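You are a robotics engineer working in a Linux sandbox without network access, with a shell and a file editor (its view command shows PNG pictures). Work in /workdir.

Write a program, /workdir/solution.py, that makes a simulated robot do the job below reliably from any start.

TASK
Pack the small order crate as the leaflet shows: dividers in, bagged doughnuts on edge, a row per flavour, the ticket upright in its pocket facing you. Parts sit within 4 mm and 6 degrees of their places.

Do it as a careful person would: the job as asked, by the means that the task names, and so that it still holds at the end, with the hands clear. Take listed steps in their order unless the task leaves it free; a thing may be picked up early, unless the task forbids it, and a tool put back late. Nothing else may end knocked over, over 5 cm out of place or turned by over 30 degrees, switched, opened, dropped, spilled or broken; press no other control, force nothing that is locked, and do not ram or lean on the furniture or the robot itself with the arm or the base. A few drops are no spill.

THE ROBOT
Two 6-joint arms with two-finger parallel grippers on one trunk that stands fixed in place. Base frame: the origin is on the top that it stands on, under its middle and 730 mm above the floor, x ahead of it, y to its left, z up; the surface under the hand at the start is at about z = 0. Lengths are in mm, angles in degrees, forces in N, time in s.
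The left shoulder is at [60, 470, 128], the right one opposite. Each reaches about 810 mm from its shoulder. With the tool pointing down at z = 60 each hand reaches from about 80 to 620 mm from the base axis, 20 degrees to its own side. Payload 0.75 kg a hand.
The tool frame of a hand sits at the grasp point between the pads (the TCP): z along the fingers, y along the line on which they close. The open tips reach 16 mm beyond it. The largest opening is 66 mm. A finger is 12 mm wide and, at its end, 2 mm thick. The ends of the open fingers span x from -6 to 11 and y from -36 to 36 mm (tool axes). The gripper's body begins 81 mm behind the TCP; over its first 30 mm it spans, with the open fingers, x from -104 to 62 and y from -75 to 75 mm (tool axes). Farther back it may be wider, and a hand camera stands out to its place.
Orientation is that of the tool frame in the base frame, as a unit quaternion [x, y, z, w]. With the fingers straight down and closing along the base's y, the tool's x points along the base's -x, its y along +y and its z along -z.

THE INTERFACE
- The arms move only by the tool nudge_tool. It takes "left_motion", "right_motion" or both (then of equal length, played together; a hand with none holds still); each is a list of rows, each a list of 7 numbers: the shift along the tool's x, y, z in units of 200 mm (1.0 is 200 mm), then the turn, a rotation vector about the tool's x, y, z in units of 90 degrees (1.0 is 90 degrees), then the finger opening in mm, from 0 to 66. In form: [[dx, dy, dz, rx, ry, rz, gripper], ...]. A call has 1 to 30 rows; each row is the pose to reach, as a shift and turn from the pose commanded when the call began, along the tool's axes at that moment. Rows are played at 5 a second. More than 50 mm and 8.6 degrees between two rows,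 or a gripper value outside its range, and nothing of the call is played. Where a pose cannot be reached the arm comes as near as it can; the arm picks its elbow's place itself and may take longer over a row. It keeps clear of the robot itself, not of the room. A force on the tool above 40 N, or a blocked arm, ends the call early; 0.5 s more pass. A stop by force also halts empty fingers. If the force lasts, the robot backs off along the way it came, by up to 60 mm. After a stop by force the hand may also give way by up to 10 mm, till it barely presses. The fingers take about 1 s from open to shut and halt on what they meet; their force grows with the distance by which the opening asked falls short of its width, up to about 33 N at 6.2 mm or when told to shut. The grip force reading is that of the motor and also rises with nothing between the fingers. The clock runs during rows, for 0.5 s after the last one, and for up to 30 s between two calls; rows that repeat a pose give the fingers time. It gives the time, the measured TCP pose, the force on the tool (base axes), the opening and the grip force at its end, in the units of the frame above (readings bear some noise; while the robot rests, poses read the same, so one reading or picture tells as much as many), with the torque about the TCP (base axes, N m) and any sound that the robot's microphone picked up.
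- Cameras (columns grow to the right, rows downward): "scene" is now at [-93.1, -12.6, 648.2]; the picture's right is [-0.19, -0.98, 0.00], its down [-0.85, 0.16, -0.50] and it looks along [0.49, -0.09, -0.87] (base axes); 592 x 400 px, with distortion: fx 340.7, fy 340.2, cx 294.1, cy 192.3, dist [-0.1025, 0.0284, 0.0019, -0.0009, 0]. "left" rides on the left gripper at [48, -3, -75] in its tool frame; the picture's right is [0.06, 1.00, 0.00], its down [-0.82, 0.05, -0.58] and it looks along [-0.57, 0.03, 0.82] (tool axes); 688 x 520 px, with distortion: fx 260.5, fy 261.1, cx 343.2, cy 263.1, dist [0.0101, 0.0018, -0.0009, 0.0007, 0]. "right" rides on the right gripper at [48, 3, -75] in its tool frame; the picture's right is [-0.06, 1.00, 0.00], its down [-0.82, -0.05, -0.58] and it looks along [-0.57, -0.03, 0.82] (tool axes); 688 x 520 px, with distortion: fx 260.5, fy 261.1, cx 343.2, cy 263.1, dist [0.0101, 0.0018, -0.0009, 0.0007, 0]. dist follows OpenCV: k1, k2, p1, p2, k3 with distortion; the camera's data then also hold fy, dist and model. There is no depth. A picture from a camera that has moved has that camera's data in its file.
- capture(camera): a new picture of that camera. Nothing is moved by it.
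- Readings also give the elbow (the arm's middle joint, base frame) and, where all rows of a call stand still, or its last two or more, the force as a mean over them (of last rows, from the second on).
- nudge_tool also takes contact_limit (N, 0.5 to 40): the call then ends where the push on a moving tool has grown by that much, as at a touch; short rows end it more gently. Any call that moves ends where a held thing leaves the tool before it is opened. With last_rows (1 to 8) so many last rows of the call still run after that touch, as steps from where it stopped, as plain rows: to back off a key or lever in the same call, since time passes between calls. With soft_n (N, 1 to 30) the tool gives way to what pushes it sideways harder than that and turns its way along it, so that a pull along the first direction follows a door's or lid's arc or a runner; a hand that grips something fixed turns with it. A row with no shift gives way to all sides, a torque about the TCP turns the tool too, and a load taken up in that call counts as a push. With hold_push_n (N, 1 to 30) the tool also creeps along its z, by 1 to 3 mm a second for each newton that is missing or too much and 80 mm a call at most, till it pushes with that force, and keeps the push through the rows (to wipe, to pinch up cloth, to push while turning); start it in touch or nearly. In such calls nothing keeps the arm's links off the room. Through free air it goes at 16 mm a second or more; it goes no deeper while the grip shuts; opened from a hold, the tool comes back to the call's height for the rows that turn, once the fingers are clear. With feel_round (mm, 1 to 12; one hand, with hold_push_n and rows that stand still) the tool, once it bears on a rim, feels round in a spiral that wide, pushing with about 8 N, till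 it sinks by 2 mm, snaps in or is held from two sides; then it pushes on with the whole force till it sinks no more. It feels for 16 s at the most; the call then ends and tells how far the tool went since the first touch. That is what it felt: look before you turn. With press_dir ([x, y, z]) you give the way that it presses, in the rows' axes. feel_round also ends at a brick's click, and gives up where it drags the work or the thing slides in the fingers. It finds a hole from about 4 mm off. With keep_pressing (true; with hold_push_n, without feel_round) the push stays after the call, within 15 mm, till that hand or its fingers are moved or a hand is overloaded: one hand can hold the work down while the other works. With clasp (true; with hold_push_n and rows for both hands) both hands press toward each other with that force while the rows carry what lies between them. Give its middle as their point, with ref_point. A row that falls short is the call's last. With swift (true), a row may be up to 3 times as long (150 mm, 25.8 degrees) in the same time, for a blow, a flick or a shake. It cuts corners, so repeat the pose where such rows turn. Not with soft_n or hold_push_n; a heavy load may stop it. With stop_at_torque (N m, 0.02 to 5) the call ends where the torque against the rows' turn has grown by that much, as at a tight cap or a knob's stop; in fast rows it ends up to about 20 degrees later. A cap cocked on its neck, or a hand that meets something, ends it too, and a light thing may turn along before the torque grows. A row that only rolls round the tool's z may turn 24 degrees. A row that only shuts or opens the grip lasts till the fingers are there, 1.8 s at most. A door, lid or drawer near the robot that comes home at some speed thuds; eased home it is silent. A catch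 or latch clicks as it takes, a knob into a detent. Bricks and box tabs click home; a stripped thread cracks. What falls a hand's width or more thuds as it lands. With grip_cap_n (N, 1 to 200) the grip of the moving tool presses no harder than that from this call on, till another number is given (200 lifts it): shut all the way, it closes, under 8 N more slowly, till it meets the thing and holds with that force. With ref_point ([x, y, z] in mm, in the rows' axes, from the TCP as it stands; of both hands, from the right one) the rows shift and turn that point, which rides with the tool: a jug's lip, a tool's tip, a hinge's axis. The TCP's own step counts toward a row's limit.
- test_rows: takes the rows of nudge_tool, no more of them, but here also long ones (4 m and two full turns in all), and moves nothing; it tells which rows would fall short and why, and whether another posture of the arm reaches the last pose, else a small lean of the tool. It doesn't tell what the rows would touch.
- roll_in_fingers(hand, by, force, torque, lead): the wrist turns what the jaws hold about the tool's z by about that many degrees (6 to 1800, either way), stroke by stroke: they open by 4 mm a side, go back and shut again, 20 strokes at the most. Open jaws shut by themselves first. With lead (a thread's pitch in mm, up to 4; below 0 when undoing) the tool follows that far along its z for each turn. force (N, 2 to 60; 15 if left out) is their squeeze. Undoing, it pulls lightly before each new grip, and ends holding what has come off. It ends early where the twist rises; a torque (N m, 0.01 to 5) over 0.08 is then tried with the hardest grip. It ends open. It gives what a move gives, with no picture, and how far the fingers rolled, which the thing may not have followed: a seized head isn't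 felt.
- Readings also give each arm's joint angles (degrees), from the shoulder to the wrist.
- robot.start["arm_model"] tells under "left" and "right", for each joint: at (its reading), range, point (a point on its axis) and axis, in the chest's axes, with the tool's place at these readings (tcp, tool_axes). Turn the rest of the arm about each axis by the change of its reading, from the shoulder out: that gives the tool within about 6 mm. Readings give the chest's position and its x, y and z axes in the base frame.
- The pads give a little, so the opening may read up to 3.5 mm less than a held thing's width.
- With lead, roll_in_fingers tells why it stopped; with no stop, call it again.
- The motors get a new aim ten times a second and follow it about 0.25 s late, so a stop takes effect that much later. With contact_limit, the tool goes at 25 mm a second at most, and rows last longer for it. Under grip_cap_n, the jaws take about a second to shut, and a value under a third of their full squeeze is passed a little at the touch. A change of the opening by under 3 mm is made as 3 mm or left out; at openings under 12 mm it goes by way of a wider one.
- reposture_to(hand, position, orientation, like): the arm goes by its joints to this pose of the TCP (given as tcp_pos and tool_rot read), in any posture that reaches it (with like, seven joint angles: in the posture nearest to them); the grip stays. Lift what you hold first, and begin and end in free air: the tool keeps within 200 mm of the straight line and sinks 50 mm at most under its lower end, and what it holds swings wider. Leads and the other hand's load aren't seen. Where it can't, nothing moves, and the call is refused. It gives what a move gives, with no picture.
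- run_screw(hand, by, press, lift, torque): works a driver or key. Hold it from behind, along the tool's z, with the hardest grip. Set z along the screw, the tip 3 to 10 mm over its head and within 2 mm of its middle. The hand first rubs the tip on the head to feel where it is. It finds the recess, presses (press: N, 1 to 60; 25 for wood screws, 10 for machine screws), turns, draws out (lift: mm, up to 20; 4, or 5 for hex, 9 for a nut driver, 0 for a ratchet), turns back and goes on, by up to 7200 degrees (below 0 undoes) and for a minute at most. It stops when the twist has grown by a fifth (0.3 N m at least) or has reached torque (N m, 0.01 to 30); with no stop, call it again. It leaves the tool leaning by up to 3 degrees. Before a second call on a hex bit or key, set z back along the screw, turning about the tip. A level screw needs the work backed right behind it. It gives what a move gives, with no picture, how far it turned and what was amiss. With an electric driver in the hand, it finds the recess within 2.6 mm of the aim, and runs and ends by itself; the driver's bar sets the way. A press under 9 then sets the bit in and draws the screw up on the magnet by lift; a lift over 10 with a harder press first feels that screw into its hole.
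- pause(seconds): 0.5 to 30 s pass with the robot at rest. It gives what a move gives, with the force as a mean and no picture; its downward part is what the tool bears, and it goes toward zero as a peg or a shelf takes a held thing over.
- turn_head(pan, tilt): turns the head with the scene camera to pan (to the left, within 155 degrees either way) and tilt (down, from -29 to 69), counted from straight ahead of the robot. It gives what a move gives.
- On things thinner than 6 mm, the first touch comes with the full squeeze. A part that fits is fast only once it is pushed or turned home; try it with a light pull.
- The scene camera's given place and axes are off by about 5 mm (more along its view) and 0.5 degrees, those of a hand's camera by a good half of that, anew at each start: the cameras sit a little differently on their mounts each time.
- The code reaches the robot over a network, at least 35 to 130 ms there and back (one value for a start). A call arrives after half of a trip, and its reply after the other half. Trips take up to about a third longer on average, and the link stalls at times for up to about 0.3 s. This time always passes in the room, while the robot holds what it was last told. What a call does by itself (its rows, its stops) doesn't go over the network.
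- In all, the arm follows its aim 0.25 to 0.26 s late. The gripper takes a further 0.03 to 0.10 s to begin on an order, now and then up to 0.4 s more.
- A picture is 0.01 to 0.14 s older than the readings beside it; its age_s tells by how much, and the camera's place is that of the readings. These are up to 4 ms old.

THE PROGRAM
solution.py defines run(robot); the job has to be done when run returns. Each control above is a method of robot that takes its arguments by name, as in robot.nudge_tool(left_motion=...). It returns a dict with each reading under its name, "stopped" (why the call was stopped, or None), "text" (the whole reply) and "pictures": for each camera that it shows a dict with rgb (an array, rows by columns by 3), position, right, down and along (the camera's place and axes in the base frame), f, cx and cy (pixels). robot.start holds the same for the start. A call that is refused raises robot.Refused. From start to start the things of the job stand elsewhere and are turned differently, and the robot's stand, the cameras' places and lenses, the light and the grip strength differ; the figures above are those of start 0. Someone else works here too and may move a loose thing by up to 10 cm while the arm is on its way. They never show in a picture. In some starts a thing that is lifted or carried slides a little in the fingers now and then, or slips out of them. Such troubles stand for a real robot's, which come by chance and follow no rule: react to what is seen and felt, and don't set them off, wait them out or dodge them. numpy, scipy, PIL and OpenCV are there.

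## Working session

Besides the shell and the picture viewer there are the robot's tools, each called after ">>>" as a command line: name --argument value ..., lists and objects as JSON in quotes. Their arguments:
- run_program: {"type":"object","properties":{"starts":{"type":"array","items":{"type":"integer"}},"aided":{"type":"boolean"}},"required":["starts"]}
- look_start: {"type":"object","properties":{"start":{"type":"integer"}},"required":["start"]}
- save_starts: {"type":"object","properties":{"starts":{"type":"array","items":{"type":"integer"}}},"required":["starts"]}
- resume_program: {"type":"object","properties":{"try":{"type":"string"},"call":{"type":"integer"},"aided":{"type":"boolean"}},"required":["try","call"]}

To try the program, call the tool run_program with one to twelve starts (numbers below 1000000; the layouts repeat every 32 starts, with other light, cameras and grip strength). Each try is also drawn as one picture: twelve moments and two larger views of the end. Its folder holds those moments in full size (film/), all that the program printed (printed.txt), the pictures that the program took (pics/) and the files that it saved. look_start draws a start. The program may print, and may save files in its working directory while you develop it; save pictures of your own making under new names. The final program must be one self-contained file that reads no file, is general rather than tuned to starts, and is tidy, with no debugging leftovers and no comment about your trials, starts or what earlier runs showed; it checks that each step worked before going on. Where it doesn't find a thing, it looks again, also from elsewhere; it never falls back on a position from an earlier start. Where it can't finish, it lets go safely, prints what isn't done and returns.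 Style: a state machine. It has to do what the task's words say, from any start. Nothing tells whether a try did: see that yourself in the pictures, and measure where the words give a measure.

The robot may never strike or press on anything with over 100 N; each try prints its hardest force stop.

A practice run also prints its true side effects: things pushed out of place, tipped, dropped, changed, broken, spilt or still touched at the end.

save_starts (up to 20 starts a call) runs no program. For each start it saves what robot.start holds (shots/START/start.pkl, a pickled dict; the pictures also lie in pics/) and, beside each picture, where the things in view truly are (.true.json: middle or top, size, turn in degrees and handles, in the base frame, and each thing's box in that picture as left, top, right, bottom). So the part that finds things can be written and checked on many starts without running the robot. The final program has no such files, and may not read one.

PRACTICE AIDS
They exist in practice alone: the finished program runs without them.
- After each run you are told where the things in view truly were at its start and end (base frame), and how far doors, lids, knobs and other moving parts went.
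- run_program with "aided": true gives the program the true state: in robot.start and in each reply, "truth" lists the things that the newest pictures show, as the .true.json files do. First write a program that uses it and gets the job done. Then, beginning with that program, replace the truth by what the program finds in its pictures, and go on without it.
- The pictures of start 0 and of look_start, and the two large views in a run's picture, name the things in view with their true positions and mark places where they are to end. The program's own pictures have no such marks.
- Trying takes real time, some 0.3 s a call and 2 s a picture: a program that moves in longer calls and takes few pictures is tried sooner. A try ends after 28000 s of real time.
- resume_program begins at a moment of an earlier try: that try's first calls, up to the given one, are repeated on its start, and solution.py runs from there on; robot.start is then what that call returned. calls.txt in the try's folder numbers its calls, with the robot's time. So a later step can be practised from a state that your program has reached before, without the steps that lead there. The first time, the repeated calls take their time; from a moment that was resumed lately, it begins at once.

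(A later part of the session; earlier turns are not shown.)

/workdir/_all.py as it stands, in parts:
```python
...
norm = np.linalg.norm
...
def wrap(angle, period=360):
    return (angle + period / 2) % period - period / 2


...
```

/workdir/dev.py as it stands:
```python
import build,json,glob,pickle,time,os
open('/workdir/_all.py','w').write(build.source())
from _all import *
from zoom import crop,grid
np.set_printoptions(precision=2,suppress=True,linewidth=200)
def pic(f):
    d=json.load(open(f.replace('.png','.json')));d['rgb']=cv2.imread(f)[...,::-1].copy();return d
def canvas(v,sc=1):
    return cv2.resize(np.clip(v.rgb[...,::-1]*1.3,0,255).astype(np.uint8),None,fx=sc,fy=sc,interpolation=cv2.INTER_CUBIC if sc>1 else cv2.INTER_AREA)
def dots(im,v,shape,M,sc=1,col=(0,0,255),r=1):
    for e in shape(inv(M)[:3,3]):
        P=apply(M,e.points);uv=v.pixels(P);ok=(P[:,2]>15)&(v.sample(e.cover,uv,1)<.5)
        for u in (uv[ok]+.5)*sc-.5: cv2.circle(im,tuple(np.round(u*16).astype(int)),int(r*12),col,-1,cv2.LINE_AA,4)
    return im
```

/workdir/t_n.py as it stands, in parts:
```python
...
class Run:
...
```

>>> run_program --starts '[196,205,216,220,225,228,233,240,241,243,250,255]' --aided true

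```text
start 196: the program ran to its end; ended at 2069 s after 882 calls; force stops 1, the hardest at 41 N; side effects: none; picture: runs/053_start196/film.png
truly, at the start (base frame, mm): small order crate middle [369.0, -141.0, 37.0], turned 174.0 degrees; sealed strawberry doughnut middle [108.0, -65.0, 36.0], turned 22.0 degrees; sealed strawberry doughnut middle [499.0, 102.0, 36.0], turned -117.0 degrees; sealed strawberry doughnut middle [354.0, -331.0, 40.0], turned -79.0 degrees; sealed chocolate doughnut middle [156.0, 40.0, 36.0], turned 176.0 degrees; sealed chocolate doughnut middle [160.0, -174.0, 36.0], turned 63.0 degrees; sealed chocolate doughnut middle [133.0, -313.0, 36.0], turned 98.0 degrees; sealed pineapple doughnut middle [358.0, 266.0, 36.0], turned 71.0 degrees; sealed pineapple doughnut middle [298.0, -342.0, 40.0], turned -79.0 degrees; sealed pineapple doughnut middle [370.0, -414.0, 40.0], turned -79.0 degrees; crate divider middle [243.0, -545.0, 46.0], turned -64.0 degrees; crate divider middle [260.0, -581.0, 46.0], turned -64.0 degrees; order ticket middle [275.0, 261.0, 39.0], turned -98.0 degrees; pump barrel middle [448.0, 480.0, 38.0], turned -90.0 degrees; piston middle [448.0, 400.0, 62.0], turned -90.0 degrees; barrel cap middle [363.0, 480.0, 8.0], turned -90.0 degrees
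truly, at the end (base frame, mm): small order crate middle [311.0, -146.0, 37.0], turned -97.0 degrees; sealed strawberry doughnut middle [375.0, -69.0, 40.0], turned 83.0 degrees; sealed strawberry doughnut middle [261.0, -58.0, 40.0], turned -96.0 degrees; sealed chocolate doughnut middle [365.0, -152.0, 40.0], turned -97.0 degrees; sealed chocolate doughnut middle [251.0, -139.0, 40.0], turned 83.0 degrees; sealed pineapple doughnut middle [355.0, -235.0, 40.0], turned -96.0 degrees; sealed pineapple doughnut middle [242.0, -221.0, 40.0], turned 83.0 degrees; crate divider middle [304.0, -187.0, 42.0], turned -97.0 degrees; crate divider middle [313.0, -105.0, 42.0], turned -97.0 degrees; order ticket middle [288.0, 310.0, 36.0], turned -97.0 degrees; ticket holder middle [280.0, 251.0, 12.0], turned -98.0 degrees; ribbed steel tray middle [328.0, 77.0, 8.0], turned -90.0 degrees; plunger knob middle [316.0, 400.0, 15.0], turned -90.0 degrees; nozzle nut middle [243.0, 405.0, 8.0], turned -90.0 degrees; return spring middle [378.0, 400.0, 15.0], turned -90.0 degrees; piston middle [448.0, 400.0, 62.0], turned -90.0 degrees
[23] TROUBLE choose: no arm can make the next move
[117] TROUBLE insert: the divider has left the fingers
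[136] TROUBLE grasp: the right arm was stopped (stopped: stopped in row 6 (right hand): the held thing left the to
[261] TROUBLE grasp: the right arm was stopped (stopped: stopped in row 7 (right hand): the held thing left the to
[296] TROUBLE grasp: the right arm was stopped (stopped: stopped in row 7 (right hand): the held thing left the to
[642] TROUBLE grasp: the fingers missed the ticket
[655] TROUBLE choose: no ticket is in sight
[661] TROUBLE choose: no ticket is in sight
[709] TROUBLE approach: the ticket is not where it was
[769] TROUBLE grasp: the fingers missed the ticket
[824] TROUBLE approach: the ticket is not where it was
[882] TROUBLE grasp: the fingers missed the ticket
^^^^^^^^^^^^^^^^
SystemError: dev limit

1.0/0 1.7/0 1.9/1 1.1/0 1.5/0 0.8/0 0.9/0 1.3/0 1.4/0 0.8/0 1.2/1 484.3/9
cpu 565

start 205: the program ran to its end; ended at 940 s after 468 calls; force stops 0; side effects: none; picture: runs/053_start205/film.png
truly, at the start (base frame, mm): small order crate middle [367.0, -66.0, 37.0], turned -89.0 degrees; sealed strawberry doughnut middle [170.0, 59.0, 36.0], turned -117.0 degrees; sealed strawberry doughnut middle [140.0, 147.0, 36.0], turned -164.0 degrees; sealed strawberry doughnut middle [455.0, -565.0, 36.0], turned 89.0 degrees; sealed chocolate doughnut middle [135.0, -72.0, 36.0], turned 105.0 degrees; sealed chocolate doughnut middle [467.0, 111.0, 36.0], turned -20.0 degrees; sealed chocolate doughnut middle [87.0, -223.0, 36.0], turned 28.0 degrees; sealed pineapple doughnut middle [306.0, 345.0, 36.0], turned 138.0 degrees; sealed pineapple doughnut middle [324.0, -345.0, 40.0], turned -81.0 degrees; sealed pineapple doughnut middle [466.0, -391.0, 36.0], turned 75.0 degrees; crate divider middle [270.0, -458.0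, 46.0], turned -85.0 degrees; crate divider middle [274.0, -498.0, 46.0], turned -85.0 degrees; order ticket middle [408.0, 375.0, 39.0], turned -81.0 degrees; piston middle [448.0, 500.0, 62.0], turned -90.0 degrees; sealed blueberry doughnut middle [385.0, -359.0, 40.0], turned -90.0 degrees; return spring middle [378.0, 500.0, 15.0], turned -90.0 degrees
truly, at the end (base frame, mm): small order crate middle [367.0, -66.0, 37.0], turned -89.0 degrees; sealed strawberry doughnut middle [363.0, 15.0, 40.0], turned -89.0 degrees; sealed strawberry doughnut middle [418.0, 17.0, 40.0], turned -89.0 degrees; sealed strawberry doughnut middle [305.0, 16.0, 40.0], turned -89.0 degrees; sealed chocolate doughnut middle [363.0, -67.0, 40.0], turned -89.0 degrees; sealed chocolate doughnut middle [308.0, -69.0, 40.0], turned -89.0 degrees; sealed chocolate doughnut middle [422.0, -65.0, 40.0], turned -89.0 degrees; sealed pineapple doughnut middle [367.0, -150.0, 40.0], turned -89.0 degrees; sealed pineapple doughnut middle [308.0, -150.0, 40.0], turned 91.0 degrees; sealed pineapple doughnut middle [423.0, -149.0, 40.0], turned -89.0 degrees; crate divider middle [365.0, -108.0, 42.0], turned -89.0 degrees; crate divider middle [362.0, -24.0, 42.0], turned -89.0 degrees; order ticket middle [462.0, -65.0, 79.0], turned -89.0 degrees; piston middle [448.0, 500.0, 62.0], turned -90.0 degrees; sealed blueberry doughnut middle [385.0, -359.0, 40.0], turned -90.0 degrees; pump barrel middle [448.0, 580.0, 38.0], turned -90.0 degrees
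The crate is packed.
1.2/0 1.1/0 0.7/0 2.3/0 1.6/0 2.5/0 1.3/0 1.7/0 0.7/0 2.4/0 1.6/0 1.0/0
cpu 128

start 216: the program ran to its end; ended at 824 s after 406 calls; force stops 0; side effects: none; picture: runs/053_start216/film.png
truly, at the start (base frame, mm): small order crate middle [203.0, -9.0, 37.0], turned 87.0 degrees; sealed strawberry doughnut middle [472.0, 187.0, 36.0], turned -112.0 degrees; sealed strawberry doughnut middle [377.0, 61.0, 36.0], turned -33.0 degrees; sealed strawberry doughnut middle [466.0, -63.0, 36.0], turned 89.0 degrees; sealed chocolate doughnut middle [251.0, 382.0, 36.0], turned -92.0 degrees; sealed chocolate doughnut middle [428.0, 419.0, 36.0], turned 138.0 degrees; sealed chocolate doughnut middle [137.0, -202.0, 36.0], turned 79.0 degrees; sealed pineapple doughnut middle [109.0, 208.0, 36.0], turned 17.0 degrees; sealed pineapple doughnut middle [475.0, -272.0, 36.0], turned -9.0 degrees; sealed pineapple doughnut middle [382.0, -85.0, 36.0], turned -128.0 degrees; crate divider middle [377.0, -431.0, 46.0], turned -115.0 degrees; crate divider middle [361.0, -467.0, 46.0], turned -115.0 degrees; order ticket middle [324.0, 430.0, 39.0], turned -90.0 degrees; sealed blueberry doughnut middle [328.0, 185.0, 40.0], turned -90.0 degrees; ribbed steel tray middle [328.0, 227.0, 8.0], turned -90.0 degrees; sealed blueberry doughnut middle [385.0, -309.0, 40.0], turned -90.0 degrees
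truly, at the end (base frame, mm): small order crate middle [216.0, -11.0, 37.0], turned -91.0 degrees; sealed strawberry doughnut middle [155.0, 74.0, 40.0], turned 89.0 degrees; sealed strawberry doughnut middle [212.0, 74.0, 40.0], turned -90.0 degrees; sealed strawberry doughnut middle [270.0, 71.0, 40.0], turned 90.0 degrees; sealed chocolate doughnut middle [211.0, -10.0, 40.0], turned 89.0 degrees; sealed chocolate doughnut middle [269.0, -12.0, 40.0], turned -91.0 degrees; sealed chocolate doughnut middle [156.0, -12.0, 40.0], turned 89.0 degrees; sealed pineapple doughnut middle [153.0, -93.0, 40.0], turned -91.0 degrees; sealed pineapple doughnut middle [270.0, -94.0, 40.0], turned -91.0 degrees; sealed pineapple doughnut middle [213.0, -94.0, 40.0], turned 89.0 degrees; crate divider middle [213.0, 30.0, 42.0], turned 89.0 degrees; crate divider middle [213.0, -53.0, 42.0], turned 89.0 degrees; order ticket middle [311.0, -12.0, 79.0], turned -91.0 degrees; divider holder middle [369.0, -449.0, 13.0], turned -115.0 degrees; sealed blueberry doughnut middle [385.0, -309.0, 40.0], turned -90.0 degrees; ticket holder middle [321.0, 430.0, 12.0], turned -90.0 degrees
The crate is packed.
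0.9/0 1.5/0 2.3/0 2.8/1 1.2/1 2.2/0 1.9/0 0.9/0 1.3/0 2.1/0 2.3/0 1.0/0
cpu 118

start 220: the program ran to its end; ended at 2174 s after 865 calls; force stops 0; side effects: oc pineapple on the floor; picture: runs/053_start220/film.png
truly, at the start (base frame, mm): small order crate middle [359.0, -281.0, 37.0], turned -89.0 degrees; sealed strawberry doughnut middle [109.0, 97.0, 36.0], turned -39.0 degrees; sealed strawberry doughnut middle [129.0, -22.0, 36.0], turned 117.0 degrees; sealed strawberry doughnut middle [352.0, -480.0, 40.0], turned -85.0 degrees; sealed chocolate doughnut middle [226.0, 225.0, 36.0], turned 147.0 degrees; sealed chocolate doughnut middle [379.0, 130.0, 36.0], turned 7.0 degrees; sealed chocolate doughnut middle [163.0, -593.0, 36.0], turned -61.0 degrees; sealed pineapple doughnut middle [121.0, -211.0, 36.0], turned -97.0 degrees; sealed pineapple doughnut middle [227.0, -763.0, 36.0], turned 151.0 degrees; sealed pineapple doughnut middle [102.0, -335.0, 36.0], turned -16.0 degrees; crate divider middle [328.0, -652.0, 46.0], turned -90.0 degrees; crate divider middle [328.0, -692.0, 46.0], turned -90.0 degrees; order ticket middle [298.0, 132.0, 39.0], turned -90.0 degrees; pump barrel middle [448.0, 380.0, 38.0], turned -90.0 degrees; barrel cap middle [363.0, 380.0, 8.0], turned -90.0 degrees; filler base middle [328.0, 565.0, 31.0], turned -90.0 degrees
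truly, at the end (base frame, mm): small order crate middle [360.0, -281.0, 37.0], turned -89.0 degrees; sealed strawberry doughnut middle [415.0, -197.0, 40.0], turned 90.0 degrees; sealed strawberry doughnut middle [299.0, -198.0, 40.0], turned -90.0 degrees; sealed strawberry doughnut middle [355.0, -202.0, 40.0], turned 91.0 degrees; sealed chocolate doughnut middle [300.0, -281.0, 40.0], turned -89.0 degrees; sealed chocolate doughnut middle [413.0, -280.0, 40.0], turned -89.0 degrees; sealed chocolate doughnut middle [357.0, -280.0, 40.0], turned 90.0 degrees; sealed pineapple doughnut middle [302.0, -365.0, 40.0], turned 90.0 degrees; sealed pineapple doughnut middle [415.0, -363.0, 40.0], turned -89.0 degrees; crate divider middle [356.0, -323.0, 42.0], turned 91.0 degrees; crate divider middle [355.0, -240.0, 42.0], turned -89.0 degrees; order ticket middle [298.0, 132.0, 39.0], turned -90.0 degrees; plunger knob middle [316.0, 300.0, 15.0], turned -90.0 degrees; return spring middle [378.0, 300.0, 15.0], turned -90.0 degrees; nozzle nut middle [243.0, 305.0, 8.0], turned -90.0 degrees; piston middle [448.0, 300.0, 62.0], turned -90.0 degrees
[341] TROUBLE grasp: the right arm was stopped (stopped: stopped in row 6 (right hand): the held thing left the to
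[449] TROUBLE set_down: the right arm was stopped (stopped: stopped in row 11 (right hand): the held thing left th
[496] TROUBLE choose: no pineapple is in sight
[537] TROUBLE choose: no pineapple is in sight
[617] TROUBLE choose: no pineapple is in sight
[702] TROUBLE choose: no pineapple is in sight
[785] TROUBLE choose: no pineapple is in sight
[865] TROUBLE choose: no pineapple is in sight
^^^^^^^^^^^^^^^^
SystemError: dev limit

1.1/0 1.5/0 1.6/1 4.0/0 3.0/1 1.4/0 1.4/1 0.9/0 1.3/1 56.0/1 0.7/0 442.4/1
cpu 464

start 225: the program ran to its end; ended at 844 s after 405 calls; force stops 0; side effects: none; picture: runs/053_start225/film.png
truly, at the start (base frame, mm): small order crate middle [221.0, 17.0, 37.0], turned -179.0 degrees; sealed strawberry doughnut middle [62.0, 320.0, 36.0], turned -88.0 degrees; sealed strawberry doughnut middle [454.0, 363.0, 36.0], turned -175.0 degrees; sealed strawberry doughnut middle [298.0, -228.0, 40.0], turned -94.0 degrees; sealed chocolate doughnut middle [51.0, 187.0, 36.0], turned 42.0 degrees; sealed chocolate doughnut middle [422.0, 293.0, 36.0], turned -16.0 degrees; sealed chocolate doughnut middle [98.0, -141.0, 36.0], turned 147.0 degrees; sealed pineapple doughnut middle [278.0, 269.0, 40.0], turned -90.0 degrees; sealed pineapple doughnut middle [53.0, -293.0, 36.0], turned 79.0 degrees; sealed pineapple doughnut middle [418.0, -214.0, 36.0], turned 100.0 degrees; crate divider middle [313.0, -418.0, 46.0], turned -85.0 degrees; crate divider middle [316.0, -458.0, 46.0], turned -85.0 degrees; order ticket middle [255.0, 420.0, 39.0], turned -104.0 degrees; sealed blueberry doughnut middle [278.0, 185.0, 40.0], turned -90.0 degrees; divider holder middle [315.0, -438.0, 13.0], turned -85.0 degrees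; sealed blueberry doughnut middle [349.0, -316.0, 40.0], turned -94.0 degrees
truly, at the end (base frame, mm): small order crate middle [273.0, -22.0, 37.0], turned -90.0 degrees; sealed strawberry doughnut middle [213.0, 61.0, 40.0], turned 90.0 degrees; sealed strawberry doughnut middle [327.0, 60.0, 40.0], turned 90.0 degrees; sealed strawberry doughnut middle [270.0, 61.0, 40.0], turned -90.0 degrees; sealed chocolate doughnut middle [212.0, -22.0, 40.0], turned -90.0 degrees; sealed chocolate doughnut middle [269.0, -24.0, 40.0], turned -90.0 degrees; sealed chocolate doughnut middle [326.0, -21.0, 40.0], turned -90.0 degrees; sealed pineapple doughnut middle [267.0, -106.0, 40.0], turned 90.0 degrees; sealed pineapple doughnut middle [212.0, -104.0, 40.0], turned 90.0 degrees; sealed pineapple doughnut middle [326.0, -104.0, 40.0], turned -90.0 degrees; crate divider middle [270.0, 20.0, 42.0], turned -90.0 degrees; crate divider middle [269.0, -63.0, 42.0], turned 90.0 degrees; order ticket middle [368.0, -23.0, 79.0], turned -90.0 degrees; divider holder middle [315.0, -438.0, 13.0], turned -85.0 degrees; sealed blueberry doughnut middle [349.0, -316.0, 40.0], turned -94.0 degrees; ribbed steel tray middle [295.0, -270.0, 8.0], turned -94.0 degrees
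The crate is packed.
1.0/0 1.0/0 0.9/0 0.9/0 1.3/0 0.9/0 2.2/0 1.3/0 1.3/0 2.8/0 1.3/0 1.3/0
cpu 117

start 228: the program ran to its end; ended at 1033 s after 483 calls; force stops 0; side effects: none; picture: runs/053_start228/film.png
truly, at the start (base frame, mm): small order crate middle [369.0, -141.0, 37.0], turned 174.0 degrees; sealed strawberry doughnut middle [108.0, -65.0, 36.0], turned 22.0 degrees; sealed strawberry doughnut middle [499.0, 102.0, 36.0], turned -117.0 degrees; sealed strawberry doughnut middle [354.0, -331.0, 40.0], turned -79.0 degrees; sealed chocolate doughnut middle [156.0, 40.0, 36.0], turned 176.0 degrees; sealed chocolate doughnut middle [160.0, -174.0, 36.0], turned 63.0 degrees; sealed chocolate doughnut middle [133.0, -313.0, 36.0], turned 98.0 degrees; sealed pineapple doughnut middle [358.0, 265.0, 36.0], turned 71.0 degrees; sealed pineapple doughnut middle [298.0, -342.0, 40.0], turned -79.0 degrees; sealed pineapple doughnut middle [370.0, -414.0, 40.0], turned -79.0 degrees; crate divider middle [243.0, -545.0, 46.0], turned -64.0 degrees; crate divider middle [260.0, -581.0, 46.0], turned -64.0 degrees; order ticket middle [275.0, 260.0, 39.0], turned -98.0 degrees; pump barrel middle [448.0, 480.0, 38.0], turned -90.0 degrees; piston middle [448.0, 400.0, 62.0], turned -90.0 degrees; barrel cap middle [363.0, 480.0, 8.0], turned -90.0 degrees
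truly, at the end (base frame, mm): small order crate middle [297.0, -139.0, 37.0], turned -89.0 degrees; sealed strawberry doughnut middle [292.0, -56.0, 40.0], turned -89.0 degrees; sealed strawberry doughnut middle [235.0, -57.0, 40.0], turned -89.0 degrees; sealed strawberry doughnut middle [349.0, -55.0, 40.0], turned 91.0 degrees; sealed chocolate doughnut middle [351.0, -138.0, 40.0], turned 90.0 degrees; sealed chocolate doughnut middle [236.0, -138.0, 40.0], turned -89.0 degrees; sealed chocolate doughnut middle [293.0, -139.0, 40.0], turned -89.0 degrees; sealed pineapple doughnut middle [351.0, -220.0, 40.0], turned -89.0 degrees; sealed pineapple doughnut middle [238.0, -224.0, 40.0], turned 90.0 degrees; sealed pineapple doughnut middle [295.0, -222.0, 40.0], turned 92.0 degrees; crate divider middle [295.0, -180.0, 42.0], turned -89.0 degrees; crate divider middle [293.0, -97.0, 42.0], turned -89.0 degrees; order ticket middle [392.0, -136.0, 79.0], turned -90.0 degrees; sealed blueberry doughnut middle [426.0, -403.0, 40.0], turned -79.0 degrees; ribbed steel tray middle [362.0, -373.0, 8.0], turned -79.0 degrees; divider holder middle [251.0, -563.0, 13.0], turned -64.0 degrees
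[226] TROUBLE grasp: the chocolate is not where it was
The crate is packed.
0.9/0 1.2/0 0.7/0 0.7/0 0.7/0 2.2/0 0.9/0 0.9/1 1.2/1 0.7/1 1.6/0 1.5/1
cpu 151

start 233: the program ran to its end; ended at 1596 s after 605 calls; force stops 0; side effects: none; picture: runs/053_start233/film.png
truly, at the start (base frame, mm): small order crate middle [237.0, -128.0, 37.0], turned 162.0 degrees; sealed strawberry doughnut middle [383.0, 338.0, 36.0], turned -26.0 degrees; sealed strawberry doughnut middle [514.0, 158.0, 36.0], turned 62.0 degrees; sealed strawberry doughnut middle [450.0, -199.0, 36.0], turned 123.0 degrees; sealed chocolate doughnut middle [147.0, 74.0, 36.0], turned 126.0 degrees; sealed chocolate doughnut middle [455.0, -85.0, 36.0], turned -50.0 degrees; sealed chocolate doughnut middle [157.0, -355.0, 36.0], turned 140.0 degrees; sealed pineapple doughnut middle [183.0, 342.0, 36.0], turned -147.0 degrees; sealed pineapple doughnut middle [463.0, -294.0, 36.0], turned 39.0 degrees; sealed pineapple doughnut middle [373.0, -631.0, 36.0], turned -132.0 degrees; crate divider middle [367.0, -505.0, 46.0], turned -78.0 degrees; crate divider middle [375.0, -544.0, 46.0], turned -78.0 degrees; order ticket middle [292.0, 281.0, 39.0], turned -87.0 degrees; piston middle [448.0, 450.0, 62.0], turned -90.0 degrees; sealed blueberry doughnut middle [385.0, -409.0, 40.0], turned -90.0 degrees; pump barrel middle [448.0, 530.0, 38.0], turned -90.0 degrees
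truly, at the end (base frame, mm): small order crate middle [192.0, -115.0, 37.0], turned -88.0 degrees; sealed strawberry doughnut middle [383.0, 338.0, 36.0], turned -26.0 degrees; sealed strawberry doughnut middle [514.0, 158.0, 36.0], turned 62.0 degrees; sealed strawberry doughnut middle [454.0, -191.0, 36.0], turned 143.0 degrees; sealed chocolate doughnut middle [147.0, 74.0, 36.0], turned 126.0 degrees; sealed chocolate doughnut middle [455.0, -85.0, 36.0], turned -50.0 degrees; sealed chocolate doughnut middle [157.0, -355.0, 36.0], turned 140.0 degrees; sealed pineapple doughnut middle [183.0, 342.0, 36.0], turned -147.0 degrees; sealed pineapple doughnut middle [522.0, -431.0, 36.0], turned -136.0 degrees; sealed pineapple doughnut middle [374.0, -633.0, 36.0], turned -133.0 degrees; crate divider middle [190.0, -156.0, 42.0], turned -88.0 degrees; crate divider middle [383.0, -549.0, 28.0], turned 107.0 degrees; order ticket middle [292.0, 281.0, 39.0], turned -87.0 degrees; divider holder middle [389.0, -514.0, 13.0], turned -58.0 degrees; sealed blueberry doughnut middle [381.0, -402.0, 40.0], turned -100.0 degrees; ribbed steel tray middle [328.0, -365.0, 8.0], turned -89.0 degrees
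[190] TROUBLE approach: the divider is not where it was
[257] TROUBLE approach: the divider is not where it was
[270] TROUBLE approach: the divider is not where it was
[355] TROUBLE grasp: the divider is not where it was
[371] TROUBLE approach: the divider is not where it was
[387] TROUBLE grasp: the divider is not where it was
[442] TROUBLE approach: the divider is not where it was
[497] TROUBLE grasp: the divider is not where it was
[552] TROUBLE approach: the divider is not where it was
[605] TROUBLE approach: the divider is not where it was
^^^^^^^^^^^^^^^^
SystemError: dev limit

82.4/0 0.9/0 361.2/51 311.9/51 265.7/51 191.8/34 193.7/34 211.4/38 451.2/48 404.4/48 360.7/48 394.7/1
cpu 593

start 240: the program ran to its end; ended at 1076 s after 493 calls; force stops 0; side effects: none; picture: runs/053_start240/film.png
truly, at the start (base frame, mm): small order crate middle [336.0, -32.0, 37.0], turned -88.0 degrees; sealed strawberry doughnut middle [492.0, 238.0, 36.0], turned -97.0 degrees; sealed strawberry doughnut middle [143.0, 17.0, 36.0], turned 69.0 degrees; sealed strawberry doughnut middle [141.0, -164.0, 36.0], turned 161.0 degrees; sealed chocolate doughnut middle [475.0, 340.0, 36.0], turned -56.0 degrees; sealed chocolate doughnut middle [385.0, 185.0, 40.0], turned -90.0 degrees; sealed chocolate doughnut middle [222.0, -465.0, 36.0], turned 105.0 degrees; sealed pineapple doughnut middle [175.0, 244.0, 36.0], turned 126.0 degrees; sealed pineapple doughnut middle [177.0, -86.0, 36.0], turned 3.0 degrees; sealed pineapple doughnut middle [157.0, -254.0, 36.0], turned 7.0 degrees; crate divider middle [425.0, -417.0, 46.0], turned -88.0 degrees; crate divider middle [427.0, -457.0, 46.0], turned -88.0 degrees; order ticket middle [309.0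, 406.0, 39.0], turned -102.0 degrees; sealed blueberry doughnut middle [328.0, 185.0, 40.0], turned -90.0 degrees; sealed blueberry doughnut middle [385.0, -309.0, 40.0], turned -90.0 degrees; ribbed steel tray middle [328.0, 227.0, 8.0], turned -90.0 degrees
truly, at the end (base frame, mm): small order crate middle [337.0, -31.0, 37.0], turned -88.0 degrees; sealed strawberry doughnut middle [331.0, 51.0, 40.0], turned 92.0 degrees; sealed strawberry doughnut middle [388.0, 55.0, 40.0], turned 92.0 degrees; sealed strawberry doughnut middle [272.0, 48.0, 40.0], turned 92.0 degrees; sealed chocolate doughnut middle [276.0, -32.0, 40.0], turned 92.0 degrees; sealed chocolate doughnut middle [334.0, -32.0, 40.0], turned 92.0 degrees; sealed chocolate doughnut middle [390.0, -30.0, 40.0], turned 91.0 degrees; sealed pineapple doughnut middle [335.0, -112.0, 40.0], turned 92.0 degrees; sealed pineapple doughnut middle [392.0, -111.0, 40.0], turned -88.0 degrees; sealed pineapple doughnut middle [279.0, -116.0, 40.0], turned -87.0 degrees; crate divider middle [334.0, -73.0, 42.0], turned -88.0 degrees; crate divider middle [332.0, 11.0, 42.0], turned -88.0 degrees; order ticket middle [431.0, -28.0, 79.0], turned -88.0 degrees; divider holder middle [426.0, -437.0, 13.0], turned -88.0 degrees; sealed blueberry doughnut middle [385.0, -309.0, 40.0], turned -90.0 degrees; ticket holder middle [309.0, 406.0, 12.0], turned -102.0 degrees
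[124] TROUBLE grasp: the left arm was stopped (stopped: stopped in row 7 (left hand): the held thing left the tool
The crate is packed.
1.0/0 1.2/0 2.6/0 1.2/0 1.4/0 1.4/0 1.2/0 1.2/1 0.8/1 2.6/0 1.9/0 1.8/0
cpu 171

start 241: the program ran to its end; ended at 1709 s after 844 calls; force stops 0; side effects: none; picture: runs/053_start241/film.png
truly, at the start (base frame, mm): small order crate middle [209.0, -47.0, 37.0], turned 176.0 degrees; sealed strawberry doughnut middle [216.0, 145.0, 40.0], turned -92.0 degrees; sealed strawberry doughnut middle [402.0, 416.0, 36.0], turned -53.0 degrees; sealed strawberry doughnut middle [402.0, 42.0, 36.0], turned -176.0 degrees; sealed chocolate doughnut middle [49.0, 328.0, 36.0], turned -31.0 degrees; sealed chocolate doughnut middle [356.0, 335.0, 36.0], turned 3.0 degrees; sealed chocolate doughnut middle [396.0, -115.0, 36.0], turned -147.0 degrees; sealed pineapple doughnut middle [97.0, 230.0, 36.0], turned 135.0 degrees; sealed pineapple doughnut middle [75.0, -200.0, 36.0], turned -170.0 degrees; sealed pineapple doughnut middle [80.0, -327.0, 36.0], turned -146.0 degrees; crate divider middle [309.0, -416.0, 46.0], turned -65.0 degrees; crate divider middle [326.0, -452.0, 46.0], turned -65.0 degrees; order ticket middle [251.0, 363.0, 39.0], turned -88.0 degrees; sealed blueberry doughnut middle [273.0, 142.0, 40.0], turned -92.0 degrees; divider holder middle [317.0, -434.0, 13.0], turned -65.0 degrees; ribbed steel tray middle [275.0, 184.0, 8.0], turned -92.0 degrees
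truly, at the end (base frame, mm): small order crate middle [245.0, -39.0, 37.0], turned -92.0 degrees; sealed strawberry doughnut middle [188.0, 47.0, 40.0], turned 89.0 degrees; sealed strawberry doughnut middle [300.0, 45.0, 40.0], turned 89.0 degrees; sealed strawberry doughnut middle [242.0, 44.0, 40.0], turned 88.0 degrees; sealed chocolate doughnut middle [242.0, -39.0, 40.0], turned -92.0 degrees; sealed chocolate doughnut middle [184.0, -37.0, 40.0], turned -92.0 degrees; sealed chocolate doughnut middle [299.0, -40.0, 40.0], turned 88.0 degrees; sealed pineapple doughnut middle [183.0, -118.0, 40.0], turned -92.0 degrees; sealed pineapple doughnut middle [297.0, -124.0, 40.0], turned 89.0 degrees; sealed pineapple doughnut middle [238.0, -124.0, 40.0], turned 88.0 degrees; crate divider middle [241.0, -80.0, 42.0], turned -92.0 degrees; crate divider middle [243.0, 3.0, 42.0], turned -92.0 degrees; order ticket middle [339.0, -42.0, 79.0], turned -92.0 degrees; divider holder middle [318.0, -436.0, 13.0], turned -64.0 degrees; sealed blueberry doughnut middle [335.0, -309.0, 40.0], turned -90.0 degrees; ticket holder middle [249.0, 363.0, 12.0], turned -88.0 degrees
[531] TROUBLE grasp: the left arm was stopped (left hand out of reach, approached as far as the arm can: row 4 (ro
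[563] TROUBLE grasp: the fingers landed on the chocolate
[702] TROUBLE grasp: the right arm was stopped (stopped: stopped in row 7 (right hand): the held thing left the to
The crate is packed.
0.8/0 1.2/0 1.3/1 2.5/0 3.3/1 0.9/0 0.9/0 1.2/0 2.4/0 2.4/0 1.6/1 1.8/0
cpu 279

start 243: the program ran to its end; ended at 1587 s after 654 calls; force stops 0; side effects: none; picture: runs/053_start243/film.png
truly, at the start (base frame, mm): small order crate middle [332.0, -70.0, 37.0], turned -90.0 degrees; sealed strawberry doughnut middle [81.0, 227.0, 36.0], turned -79.0 degrees; sealed strawberry doughnut middle [385.0, 219.0, 40.0], turned -90.0 degrees; sealed strawberry doughnut middle [328.0, -275.0, 40.0], turned -90.0 degrees; sealed chocolate doughnut middle [148.0, 10.0, 36.0], turned -96.0 degrees; sealed chocolate doughnut middle [461.0, 113.0, 36.0], turned -70.0 degrees; sealed chocolate doughnut middle [103.0, -172.0, 36.0], turned -148.0 degrees; sealed pineapple doughnut middle [539.0, 214.0, 36.0], turned 165.0 degrees; sealed pineapple doughnut middle [317.0, -565.0, 36.0], turned -34.0 degrees; sealed pineapple doughnut middle [464.0, -250.0, 36.0], turned -20.0 degrees; crate divider middle [322.0, -444.0, 46.0], turned -89.0 degrees; crate divider middle [323.0, -484.0, 46.0], turned -89.0 degrees; order ticket middle [297.0, 360.0, 39.0], turned -124.0 degrees; sealed blueberry doughnut middle [328.0, 135.0, 40.0], turned -90.0 degrees; sealed blueberry doughnut middle [385.0, -359.0, 40.0], turned -90.0 degrees; ribbed steel tray middle [328.0, 177.0, 8.0], turned -90.0 degrees
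truly, at the end (base frame, mm): small order crate middle [334.0, -73.0, 37.0], turned -91.0 degrees; sealed strawberry doughnut middle [331.0, 11.0, 40.0], turned 90.0 degrees; sealed strawberry doughnut middle [388.0, 9.0, 40.0], turned 90.0 degrees; sealed strawberry doughnut middle [276.0, 9.0, 40.0], turned -91.0 degrees; sealed chocolate doughnut middle [389.0, -74.0, 40.0], turned 89.0 degrees; sealed chocolate doughnut middle [273.0, -72.0, 40.0], turned -90.0 degrees; sealed chocolate doughnut middle [332.0, -75.0, 40.0], turned 90.0 degrees; sealed pineapple doughnut middle [273.0, -155.0, 40.0], turned 89.0 degrees; sealed pineapple doughnut middle [388.0, -157.0, 40.0], turned 88.0 degrees; sealed pineapple doughnut middle [330.0, -154.0, 40.0], turned 89.0 degrees; crate divider middle [331.0, -115.0, 42.0], turned -91.0 degrees; crate divider middle [332.0, -32.0, 42.0], turned -91.0 degrees; order ticket middle [429.0, -75.0, 79.0], turned -90.0 degrees; piston middle [448.0, 500.0, 62.0], turned -90.0 degrees; sealed blueberry doughnut middle [385.0, -359.0, 40.0], turned -90.0 degrees; pump barrel middle [448.0, 580.0, 38.0], turned -90.0 degrees
[206] TROUBLE grasp: the right arm was stopped (stopped: stopped in row 8 (right hand): the held thing left the to
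[243] TROUBLE grasp: the right arm was stopped (stopped: stopped in row 7 (right hand): the held thing left the to
[329] TROUBLE grasp: the chocolate is not where it was
[390] TROUBLE grasp: the chocolate is not where it was
The crate is packed.
1.2/0 1.5/0 2.4/0 1.5/1 1.2/1 0.9/1 2.6/1 1.7/0 1.2/0 2.3/0 2.1/1 0.9/1
cpu 316

start 250: the program ran to its end; ended at 1008 s after 453 calls; force stops 0; side effects: none; picture: runs/053_start250/film.png
truly, at the start (base frame, mm): small order crate middle [335.0, -72.0, 37.0], turned -88.0 degrees; sealed strawberry doughnut middle [134.0, -71.0, 36.0], turned 97.0 degrees; sealed strawberry doughnut middle [482.0, 189.0, 36.0], turned -7.0 degrees; sealed strawberry doughnut middle [455.0, -262.0, 36.0], turned -78.0 degrees; sealed chocolate doughnut middle [118.0, 145.0, 36.0], turned 171.0 degrees; sealed chocolate doughnut middle [385.0, 135.0, 40.0], turned -90.0 degrees; sealed chocolate doughnut middle [168.0, -312.0, 36.0], turned 154.0 degrees; sealed pineapple doughnut middle [413.0, 407.0, 36.0], turned -124.0 degrees; sealed pineapple doughnut middle [157.0, -186.0, 36.0], turned 69.0 degrees; sealed pineapple doughnut middle [411.0, -572.0, 36.0], turned -155.0 degrees; crate divider middle [360.0, -455.0, 46.0], turned -86.0 degrees; crate divider middle [363.0, -495.0, 46.0], turned -86.0 degrees; order ticket middle [211.0, 354.0, 39.0], turned -87.0 degrees; piston middle [448.0, 500.0, 62.0], turned -90.0 degrees; return spring middle [378.0, 500.0, 15.0], turned -90.0 degrees; plunger knob middle [316.0, 500.0, 15.0], turned -90.0 degrees
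truly, at the end (base frame, mm): small order crate middle [335.0, -72.0, 37.0], turned -89.0 degrees; sealed strawberry doughnut middle [387.0, 13.0, 40.0], turned 92.0 degrees; sealed strawberry doughnut middle [330.0, 10.0, 40.0], turned -88.0 degrees; sealed strawberry doughnut middle [272.0, 11.0, 40.0], turned 92.0 degrees; sealed chocolate doughnut middle [275.0, -74.0, 40.0], turned 91.0 degrees; sealed chocolate doughnut middle [332.0, -72.0, 40.0], turned 91.0 degrees; sealed chocolate doughnut middle [390.0, -71.0, 40.0], turned 91.0 degrees; sealed pineapple doughnut middle [333.0, -154.0, 40.0], turned -89.0 degrees; sealed pineapple doughnut middle [278.0, -156.0, 40.0], turned -89.0 degrees; sealed pineapple doughnut middle [392.0, -155.0, 40.0], turned 92.0 degrees; crate divider middle [333.0, -113.0, 42.0], turned -89.0 degrees; crate divider middle [331.0, -30.0, 42.0], turned -89.0 degrees; order ticket middle [431.0, -69.0, 79.0], turned -89.0 degrees; sealed blueberry doughnut middle [403.0, -360.0, 40.0], turned -85.0 degrees; divider holder middle [361.0, -475.0, 13.0], turned -86.0 degrees; return spring middle [378.0, 500.0, 15.0], turned -90.0 degrees
[276] TROUBLE approach: the pineapple is not where it was
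[366] TROUBLE insert: the pineapple has left the fingers
The crate is packed.
0.9/0 1.2/0 1.7/1 1.2/1 1.3/1 1.3/0 0.9/0 1.7/0 2.2/0 1.3/0 2.4/1 1.3/2
cpu 194

start 255: the program ran to its end; ended at 854 s after 421 calls; force stops 0; side effects: none; picture: runs/053_start255/film.png
truly, at the start (base frame, mm): small order crate middle [304.0, -84.0, 37.0], turned 6.0 degrees; sealed strawberry doughnut middle [271.0, 135.0, 40.0], turned -90.0 degrees; sealed strawberry doughnut middle [487.0, 234.0, 36.0], turned -115.0 degrees; sealed strawberry doughnut middle [467.0, -267.0, 36.0], turned 140.0 degrees; sealed chocolate doughnut middle [98.0, 116.0, 36.0], turned 77.0 degrees; sealed chocolate doughnut middle [465.0, 105.0, 36.0], turned 1.0 degrees; sealed chocolate doughnut middle [271.0, -359.0, 40.0], turned -90.0 degrees; sealed pineapple doughnut middle [109.0, -30.0, 36.0], turned -19.0 degrees; sealed pineapple doughnut middle [271.0, -275.0, 40.0], turned -90.0 degrees; sealed pineapple doughnut middle [173.0, -249.0, 36.0], turned -25.0 degrees; crate divider middle [374.0, -481.0, 46.0], turned -103.0 degrees; crate divider middle [365.0, -520.0, 46.0], turned -103.0 degrees; order ticket middle [342.0, 333.0, 39.0], turned -61.0 degrees; sealed blueberry doughnut middle [328.0, 135.0, 40.0], turned -90.0 degrees; sealed blueberry doughnut middle [385.0, -359.0, 40.0], turned -90.0 degrees; ribbed steel tray middle [328.0, 177.0, 8.0], turned -90.0 degrees
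truly, at the end (base frame, mm): small order crate middle [295.0, -66.0, 37.0], turned -90.0 degrees; sealed strawberry doughnut middle [236.0, 17.0, 40.0], turned 90.0 degrees; sealed strawberry doughnut middle [350.0, 17.0, 40.0], turned -90.0 degrees; sealed strawberry doughnut middle [292.0, 18.0, 40.0], turned -90.0 degrees; sealed chocolate doughnut middle [236.0, -66.0, 40.0], turned 90.0 degrees; sealed chocolate doughnut middle [292.0, -65.0, 40.0], turned -90.0 degrees; sealed chocolate doughnut middle [349.0, -66.0, 40.0], turned 90.0 degrees; sealed pineapple doughnut middle [292.0, -148.0, 40.0], turned 90.0 degrees; sealed pineapple doughnut middle [235.0, -147.0, 40.0], turned 89.0 degrees; sealed pineapple doughnut middle [349.0, -148.0, 40.0], turned 90.0 degrees; crate divider middle [292.0, -107.0, 42.0], turned -90.0 degrees; crate divider middle [291.0, -25.0, 42.0], turned -90.0 degrees; order ticket middle [390.0, -66.0, 79.0], turned -90.0 degrees; sealed blueberry doughnut middle [385.0, -359.0, 40.0], turned -90.0 degrees; divider holder middle [369.0, -501.0, 13.0], turned -103.0 degrees; ticket holder middle [343.0, 333.0, 12.0], turned -61.0 degrees
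The crate is packed.
1.0/0 1.0/0 1.7/0 1.3/0 1.7/0 1.7/0 1.3/0 0.9/0 2.2/1 1.3/0 1.3/0 0.8/0
cpu 120
```

```bash
cd /workdir && export OMP_NUM_THREADS=1 OPENBLAS_NUM_THREADS=1 && cat > t_chg.py <<'E'
from t_n import *
R=Run(sys.argv[1]);pat=sys.argv[2];lo,hi=(int(a) for a in (sys.argv[3:5] or (0,9999)));seen=[]
for l in R.L:
    if l[0]=='call' and 'truth' in l[4] and lo<=l[1]<=hi:
        new=[]
        for t in l[4]['truth']:
            if any(p in t['name'] for p in pat.split(',')) and not any(s['name']==t['name'] and norm(np.subtract(s['centre'],t['centre']))<3 and abs(s['tilt']-t['tilt'])<3 and abs(wrap(s['yaw']-t['yaw']))<3 for s in seen):
                seen.append(t);new.append('%s %s t%d y%d'%(t['name'].replace('sealed ','').replace(' doughnut',''),[int(c) for c in t['centre']],t['tilt'],t['yaw']))
        if new: print(l[1],l[2][:5],'; '.join(new))
E
python t_chg.py 053_start233 divider,pineapple,strawberry,blueberry 0 200; grep -v "^      " runs/053_start233/notes.txt | cut -c1-200 | sed -n '/plan crate/,/^\[190\]/p' | head -70
```

```text
1 repos strawberry [383, 338, 36] t0 y-26; strawberry [514, 158, 36] t0 y62; strawberry [450, -199, 36] t0 y123; pineapple [183, 342, 36] t0 y-147; pineapple [463, -294, 36] t0 y39; pineapple [373, -631, 36] t0 y-132; crate divider [367, -505, 46] t0 y-78; crate divider [375, -544, 46] t0 y-78; blueberry [385, -409, 40] t0 y-90
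2 nudge divider holder [371, -525, 13] t0 y-78
11 nudge blueberry [328, 85, 40] t0 y-90
63 nudge crate divider [375, -544, 81] t0 y-77
64 nudge crate divider [360, -547, 115] t22 y-77
65 nudge strawberry [454, -191, 36] t0 y143; pineapple [460, -259, 21] t90 y-2; crate divider [377, -501, 46] t5 y-58; crate divider [267, -102, 125] t17 y-89
66 nudge crate divider [201, -60, 123] t10 y-90
69 nudge crate divider [197, -77, 123] t4 y-89
70 nudge crate divider [194, -75, 111] t5 y-89
71 nudge crate divider [195, -75, 91] t5 y-88
73 nudge crate divider [195, -75, 82] t5 y-88
80 nudge crate divider [191, -75, 124] t4 y-88
81 nudge crate divider [191, -55, 137] t4 y-89
90 nudge crate divider [193, -74, 80] t5 y-89
102 nudge crate divider [190, -75, 110] t5 y-89
103 nudge crate divider [190, -74, 90] t5 y-88
105 nudge crate divider [190, -74, 80] t5 y-88
108 repos crate divider [190, -77, 80] t4 y-88
113 nudge crate divider [188, -53, 138] t4 y-89
127 nudge crate divider [189, -74, 122] t4 y-89
128 nudge crate divider [186, -54, 136] t4 y-88
131 nudge crate divider [188, -76, 124] t4 y-89
132 nudge crate divider [187, -74, 110] t4 y-89
133 nudge crate divider [187, -74, 91] t4 y-89
136 repos crate divider [187, -74, 78] t4 y-88
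142 nudge crate divider [185, -74, 124] t4 y-88
146 nudge crate divider [189, -72, 125] t4 y-89
147 nudge crate divider [187, -71, 112] t4 y-89
151 nudge crate divider [185, -71, 108] t1 y-88
154 nudge crate divider [185, -67, 105] t3 y-87
156 nudge crate divider [185, -67, 102] t5 y-87
159 nudge crate divider [179, -70, 115] t5 y-88
160 nudge crate divider [178, -52, 130] t5 y-88
163 nudge crate divider [184, -77, 124] t2 y-88
164 nudge crate divider [181, -75, 111] t3 y-88
168 repos crate divider [184, -74, 106] t1 y-87
174 nudge crate divider [180, -75, 122] t2 y-88
175 nudge crate divider [418, -450, 189] t26 y-79; blueberry [381, -402, 40] t0 y-100; divider holder [386, -516, 13] t0 y-58
176 nudge crate divider [367, -547, 136] t2 y-77
178 nudge crate divider [370, -545, 69] t2 y-77
179 nudge crate divider [380, -501, 46] t5 y-57; crate divider [374, -545, 66] t4 y-77; divider holder [389, -516, 13] t0 y-57
182 repos crate divider [377, -546, 67] t5 y-78
183 nudge crate divider [383, -501, 46] t5 y-57; divider holder [392, -516, 13] t0 y-57
186 nudge crate divider [382, -551, 64] t7 y-78
187 nudge crate divider [380, -497, 46] t5 y-57; crate divider [385, -551, 28] t90 y115
[23] plan crate [ 242.5 -122.6] right lean 0 True grasp rest 1 cost 1.1 [ 210. -120.] true-err [-3.6 -3.3  0.   0.2] tilt 0
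[27] crate right 0.75 [ 1.  -1.4 -1.  -0.2 -0.1  0. ]
[30] crate right 0.60 [ 0.1  0.2 -0.7 -0.1 -0.1  0.1]
[35] grasp 2.5
[38] carried true-err [ -2.5   4.  129.5  -0.1] tilt 2
  reply nudge_tool {'stopped in row 7 (right hand)': "the force on the tool changed by as much as was asked; the commanded pose now lies on the row's line, as far along as the tool got"}
  reply nudge_tool {'stopped in row 2 (right hand)': "the force on the tool changed by as much as was asked; the commanded pose now lies on the row's line, as far along as the tool got"}
  reply nudge_tool {'stopped in row 2 (right hand)': "the force on the tool changed by as much as was asked; the commanded pose now lies on the row's line, as far along as the tool got"}
[51] crate right 0.75 [ 1.2  0.6  0.1  0.  -0.  -0.2]
[51] plan divider [ 372.4 -540.8] right lean 0 True grasp rest 1 cost 0.0 the left divider true-err [-1.9  3.7  0.  -0.5] tilt 0
[53] part 0.58 score 0.56 [ 2.5 -5.1  0.   0.   0.   0.7] true-err [ 0.6 -1.4  0.   0.2] tilt 0
[56] part 0.90 score 0.90 [0.5 0.5 0.  0.  0.  0.1] true-err [ 1.  -0.9  0.   0.3] tilt 0
[61] grasp 2.8
[62] held 0.52 [ 0.2 -0.1  0. ] slid +9.7 [-0.1 -0.5  0.5] true-err [-0.9 -1.5 -0.   0.7] tilt 0
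[67] crate right 0.51 [-6.   2.3  0.  -0.   0.2  0.9]
[67] crate right 0.85 [ -6.4 -10.2  -0.1  -0.1   0.1   1.6]
[67] held 0.49 [ -3.2 -15.3  15.3] slid +11.7 [ -3.2 -15.3  15.3] true-err [ 6.9 -0.8 18.7  0.4] tilt 10
[70] hover [-0.  -0.3  1.1  0.2 -0.1 -0.1]
[72] held 0.56 [ 1.6 -0.3 -0.6] slid +10.5 [ 1.6 -0.3 -0.6] true-err [2.2 0.7 4.8 0. ] tilt 5
[72] feet [-13.4 -11.5]
[72] entered True [ 1.9  0.3 53.3  0.1 -0.6 -0. ] w 2.8
  reply nudge_tool {'stopped in row 5 (right hand)': "the force on the tool changed by as much as was asked; the commanded pose now lies on the row's line, as far along as the tool got"}
  reply nudge_tool {'stopped in row 3 (right hand)': "the force on the tool changed by as much as was asked; the commanded pose now lies on the row's line, as far along as the tool got"}
  reply nudge_tool {'stopped in row 2 (right hand)': "the force on the tool changed by as much as was asked; the commanded pose now lies on the row's line, as far along as the tool got"}
[77] seated False [ 1.6 -0.7 44.6  0.  -0.7  0.2] w 2.8
[82] crate right 0.75 [ 0.2 -2.   0.  -0.1  0.  -0.1]
[82] held 0.62 [-1.6  0.5  0.4] slid +10.8 [-1.6  0.5  0.4] true-err [3.3 0.2 4.2 1. ] tilt 4
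[87] hover [ 0.8 -0.3 -0.2  0.2 -0.1 -0.1]
[89] held 0.33 [ 0.   0.1 -0. ] slid +10.4 [ 1.2 -0.6 -0.3] true-err [ 1.3  1.5  4.3 -0.2] tilt 5
[89] feet [-12.4 -12.8]
[89] entered True [-0.2  1.2 53.1 -0.   0.1 -0.2] w 2.8
  reply nudge_tool {'stopped in row 5 (right hand)': "the force on the tool changed by as much as was asked; the commanded pose now lies on the row's line, as far along as the tool got"}
  reply nudge_tool {'stopped in row 3 (right hand)': "the force on the tool changed by as much as was asked; the commanded pose now lies on the row's line, as far along as the tool got"}
  reply nudge_tool {'stopped in row 3 (right hand)': "the force on the tool changed by as much as was asked; the commanded pose now lies on the row's line, as far along as the tool got"}
[94] seated False [-0.9  2.1 42.6  0.5 -0.1  0.1] w 2.8
[99] crate right 0.78 [-2.1 -2.7  0.1 -0.1  0.   0. ]
[99] held 0.65 [-0.3 -0.5  0.2] slid +0.7 [-0.3 -0.4  0.4] true-err [1.5 0.3 3.6 1. ] tilt 4
[102] hover [-0.6 -0.3 -0.4 -0.  -0.1 -0. ]
[104] held 0.65 [ 1.7 -0.8 -0.3] slid +10.3 [ 1.7 -0.8 -0.3] true-err [ 1.1 -0.5  4.   0. ] tilt 5
[104] feet [-14.4 -13.3]
[104] entered True [ 1.1 -1.1 51.8 -0.3 -0.4  0. ] w 2.8
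  reply nudge_tool {'stopped in row 5 (right hand)': "the force on the tool changed by as much as was asked; the commanded pose now lies on the row's line, as far along as the tool got"}
  reply nudge_tool {'stopped in row 3 (right hand)': "the force on the tool changed by as much as was asked; the commanded pose now lies on the row's line, as far along as the tool got"}
  reply nudge_tool {'stopped in row 3 (right hand)': "the force on the tool changed by as much as was asked; the commanded pose now lies on the row's line, as far along as the tool got"}
[109] seated False [ 0.7 -0.2 40.9  0.3 -0.4  0.4] w 2.8
[114] crate right 0.78 [ 0.3 -3.1 -0.2 -0.1  0.   0.1]
[114] held 0.65 [-1.9  0.6  0.5] slid +11.7 [-1.9  0.6  0.5] true-err [ 2.8 -0.8  2.8  0.8] tilt 4
[117] hover [-0.  -0.1 -1.7  0.1  0.2 -0.2]
[119] held 0.38 [ 0.   0.1 -0.1] slid +10.3 [ 1.2 -0.5 -0.3] true-err [ 1.3  0.4  4.1 -0.1] tilt 4
[119] feet [-13.4 -13.9]
[119] entered True [ 0.8  0.1 52.   0.2  0.2 -0.1] w 2.8
  reply nudge_tool {'stopped in row 6 (right hand)': "the force on the tool changed by as much as was asked; the commanded pose now lies on the row's line, as far along as the tool got"}
  reply nudge_tool {'stopped in row 3 (right hand)': "the force on the tool changed by as much as was asked; the commanded pose now lies on the row's line, as far along as the tool got"}
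  reply nudge_tool {'stopped in row 2 (right hand)': "the force on the tool changed by as much as was asked; the commanded pose now lies on the row's line, as far along as the tool got"}
[124] seated False [ 1.7  0.8 41.1  0.6 -0.1 -0. ] w 2.8
[129] crate right 0.76 [-0.  -0.4 -0.1 -0.   0.  -0.3]
[129] held 0.59 [-0.1 -0.3  0.1] slid +2.1 [ 0.  -0.6  0.3] true-err [ 2.9 -0.4  4.7 -0.7] tilt 4
[132] hover [-0.4  0.5  0.1 -0.1 -0.1 -0. ]
[134] held 0.63 [ 1.7 -1.  -0.2] slid +9.6 [ 1.7 -1.  -0.2] true-err [1.8 0.7 3.5 0.4] tilt 4
[134] feet [-14.  -12.8]
[134] entered True [ 0.8  0.3 52.3  0.1 -0.4  0.4] w 2.8
  reply nudge_tool {'stopped in row 6 (right hand)': "the force on the tool changed by as much as was asked; the commanded pose now lies on the row's line, as far along as the tool got"}
  reply nudge_tool {'stopped in row 3 (right hand)': "the force on the tool changed by as much as was asked; the commanded pose now lies on the row's line, as far along as the tool got"}
  reply nudge_tool {'stopped in row 2 (right hand)': "the force on the tool changed by as much as was asked; the commanded pose now lies on the row's line, as far along as the tool got"}
[139] seated False [ 0.2  0.2 39.1  0.3 -0.3  0.4] w 2.8
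[144] crate right 0.77 [-0.3 -3.3 -0.2 -0.1  0.   0.2]
[144] held 0.68 [-1.9  0.5  0.5] slid +12.0 [-1.9  0.5  0.5] true-err [ 3.2 -1.2  3.1  0.6] tilt 4
[151] hover [ 2.5  0.8  1.5  0.3 -0.4  0.1]
  reply nudge_tool {'stopped in row 5 (right hand)': "the force on the tool changed by as much as was asked; the commanded pose now lies on the row's line, as far along as the tool got"}
  reply nudge_tool {'stopped in row 3 (right hand)': "the force on the tool changed by as much as was asked; the commanded pose now lies on the row's line, as far along as the tool got"}
```

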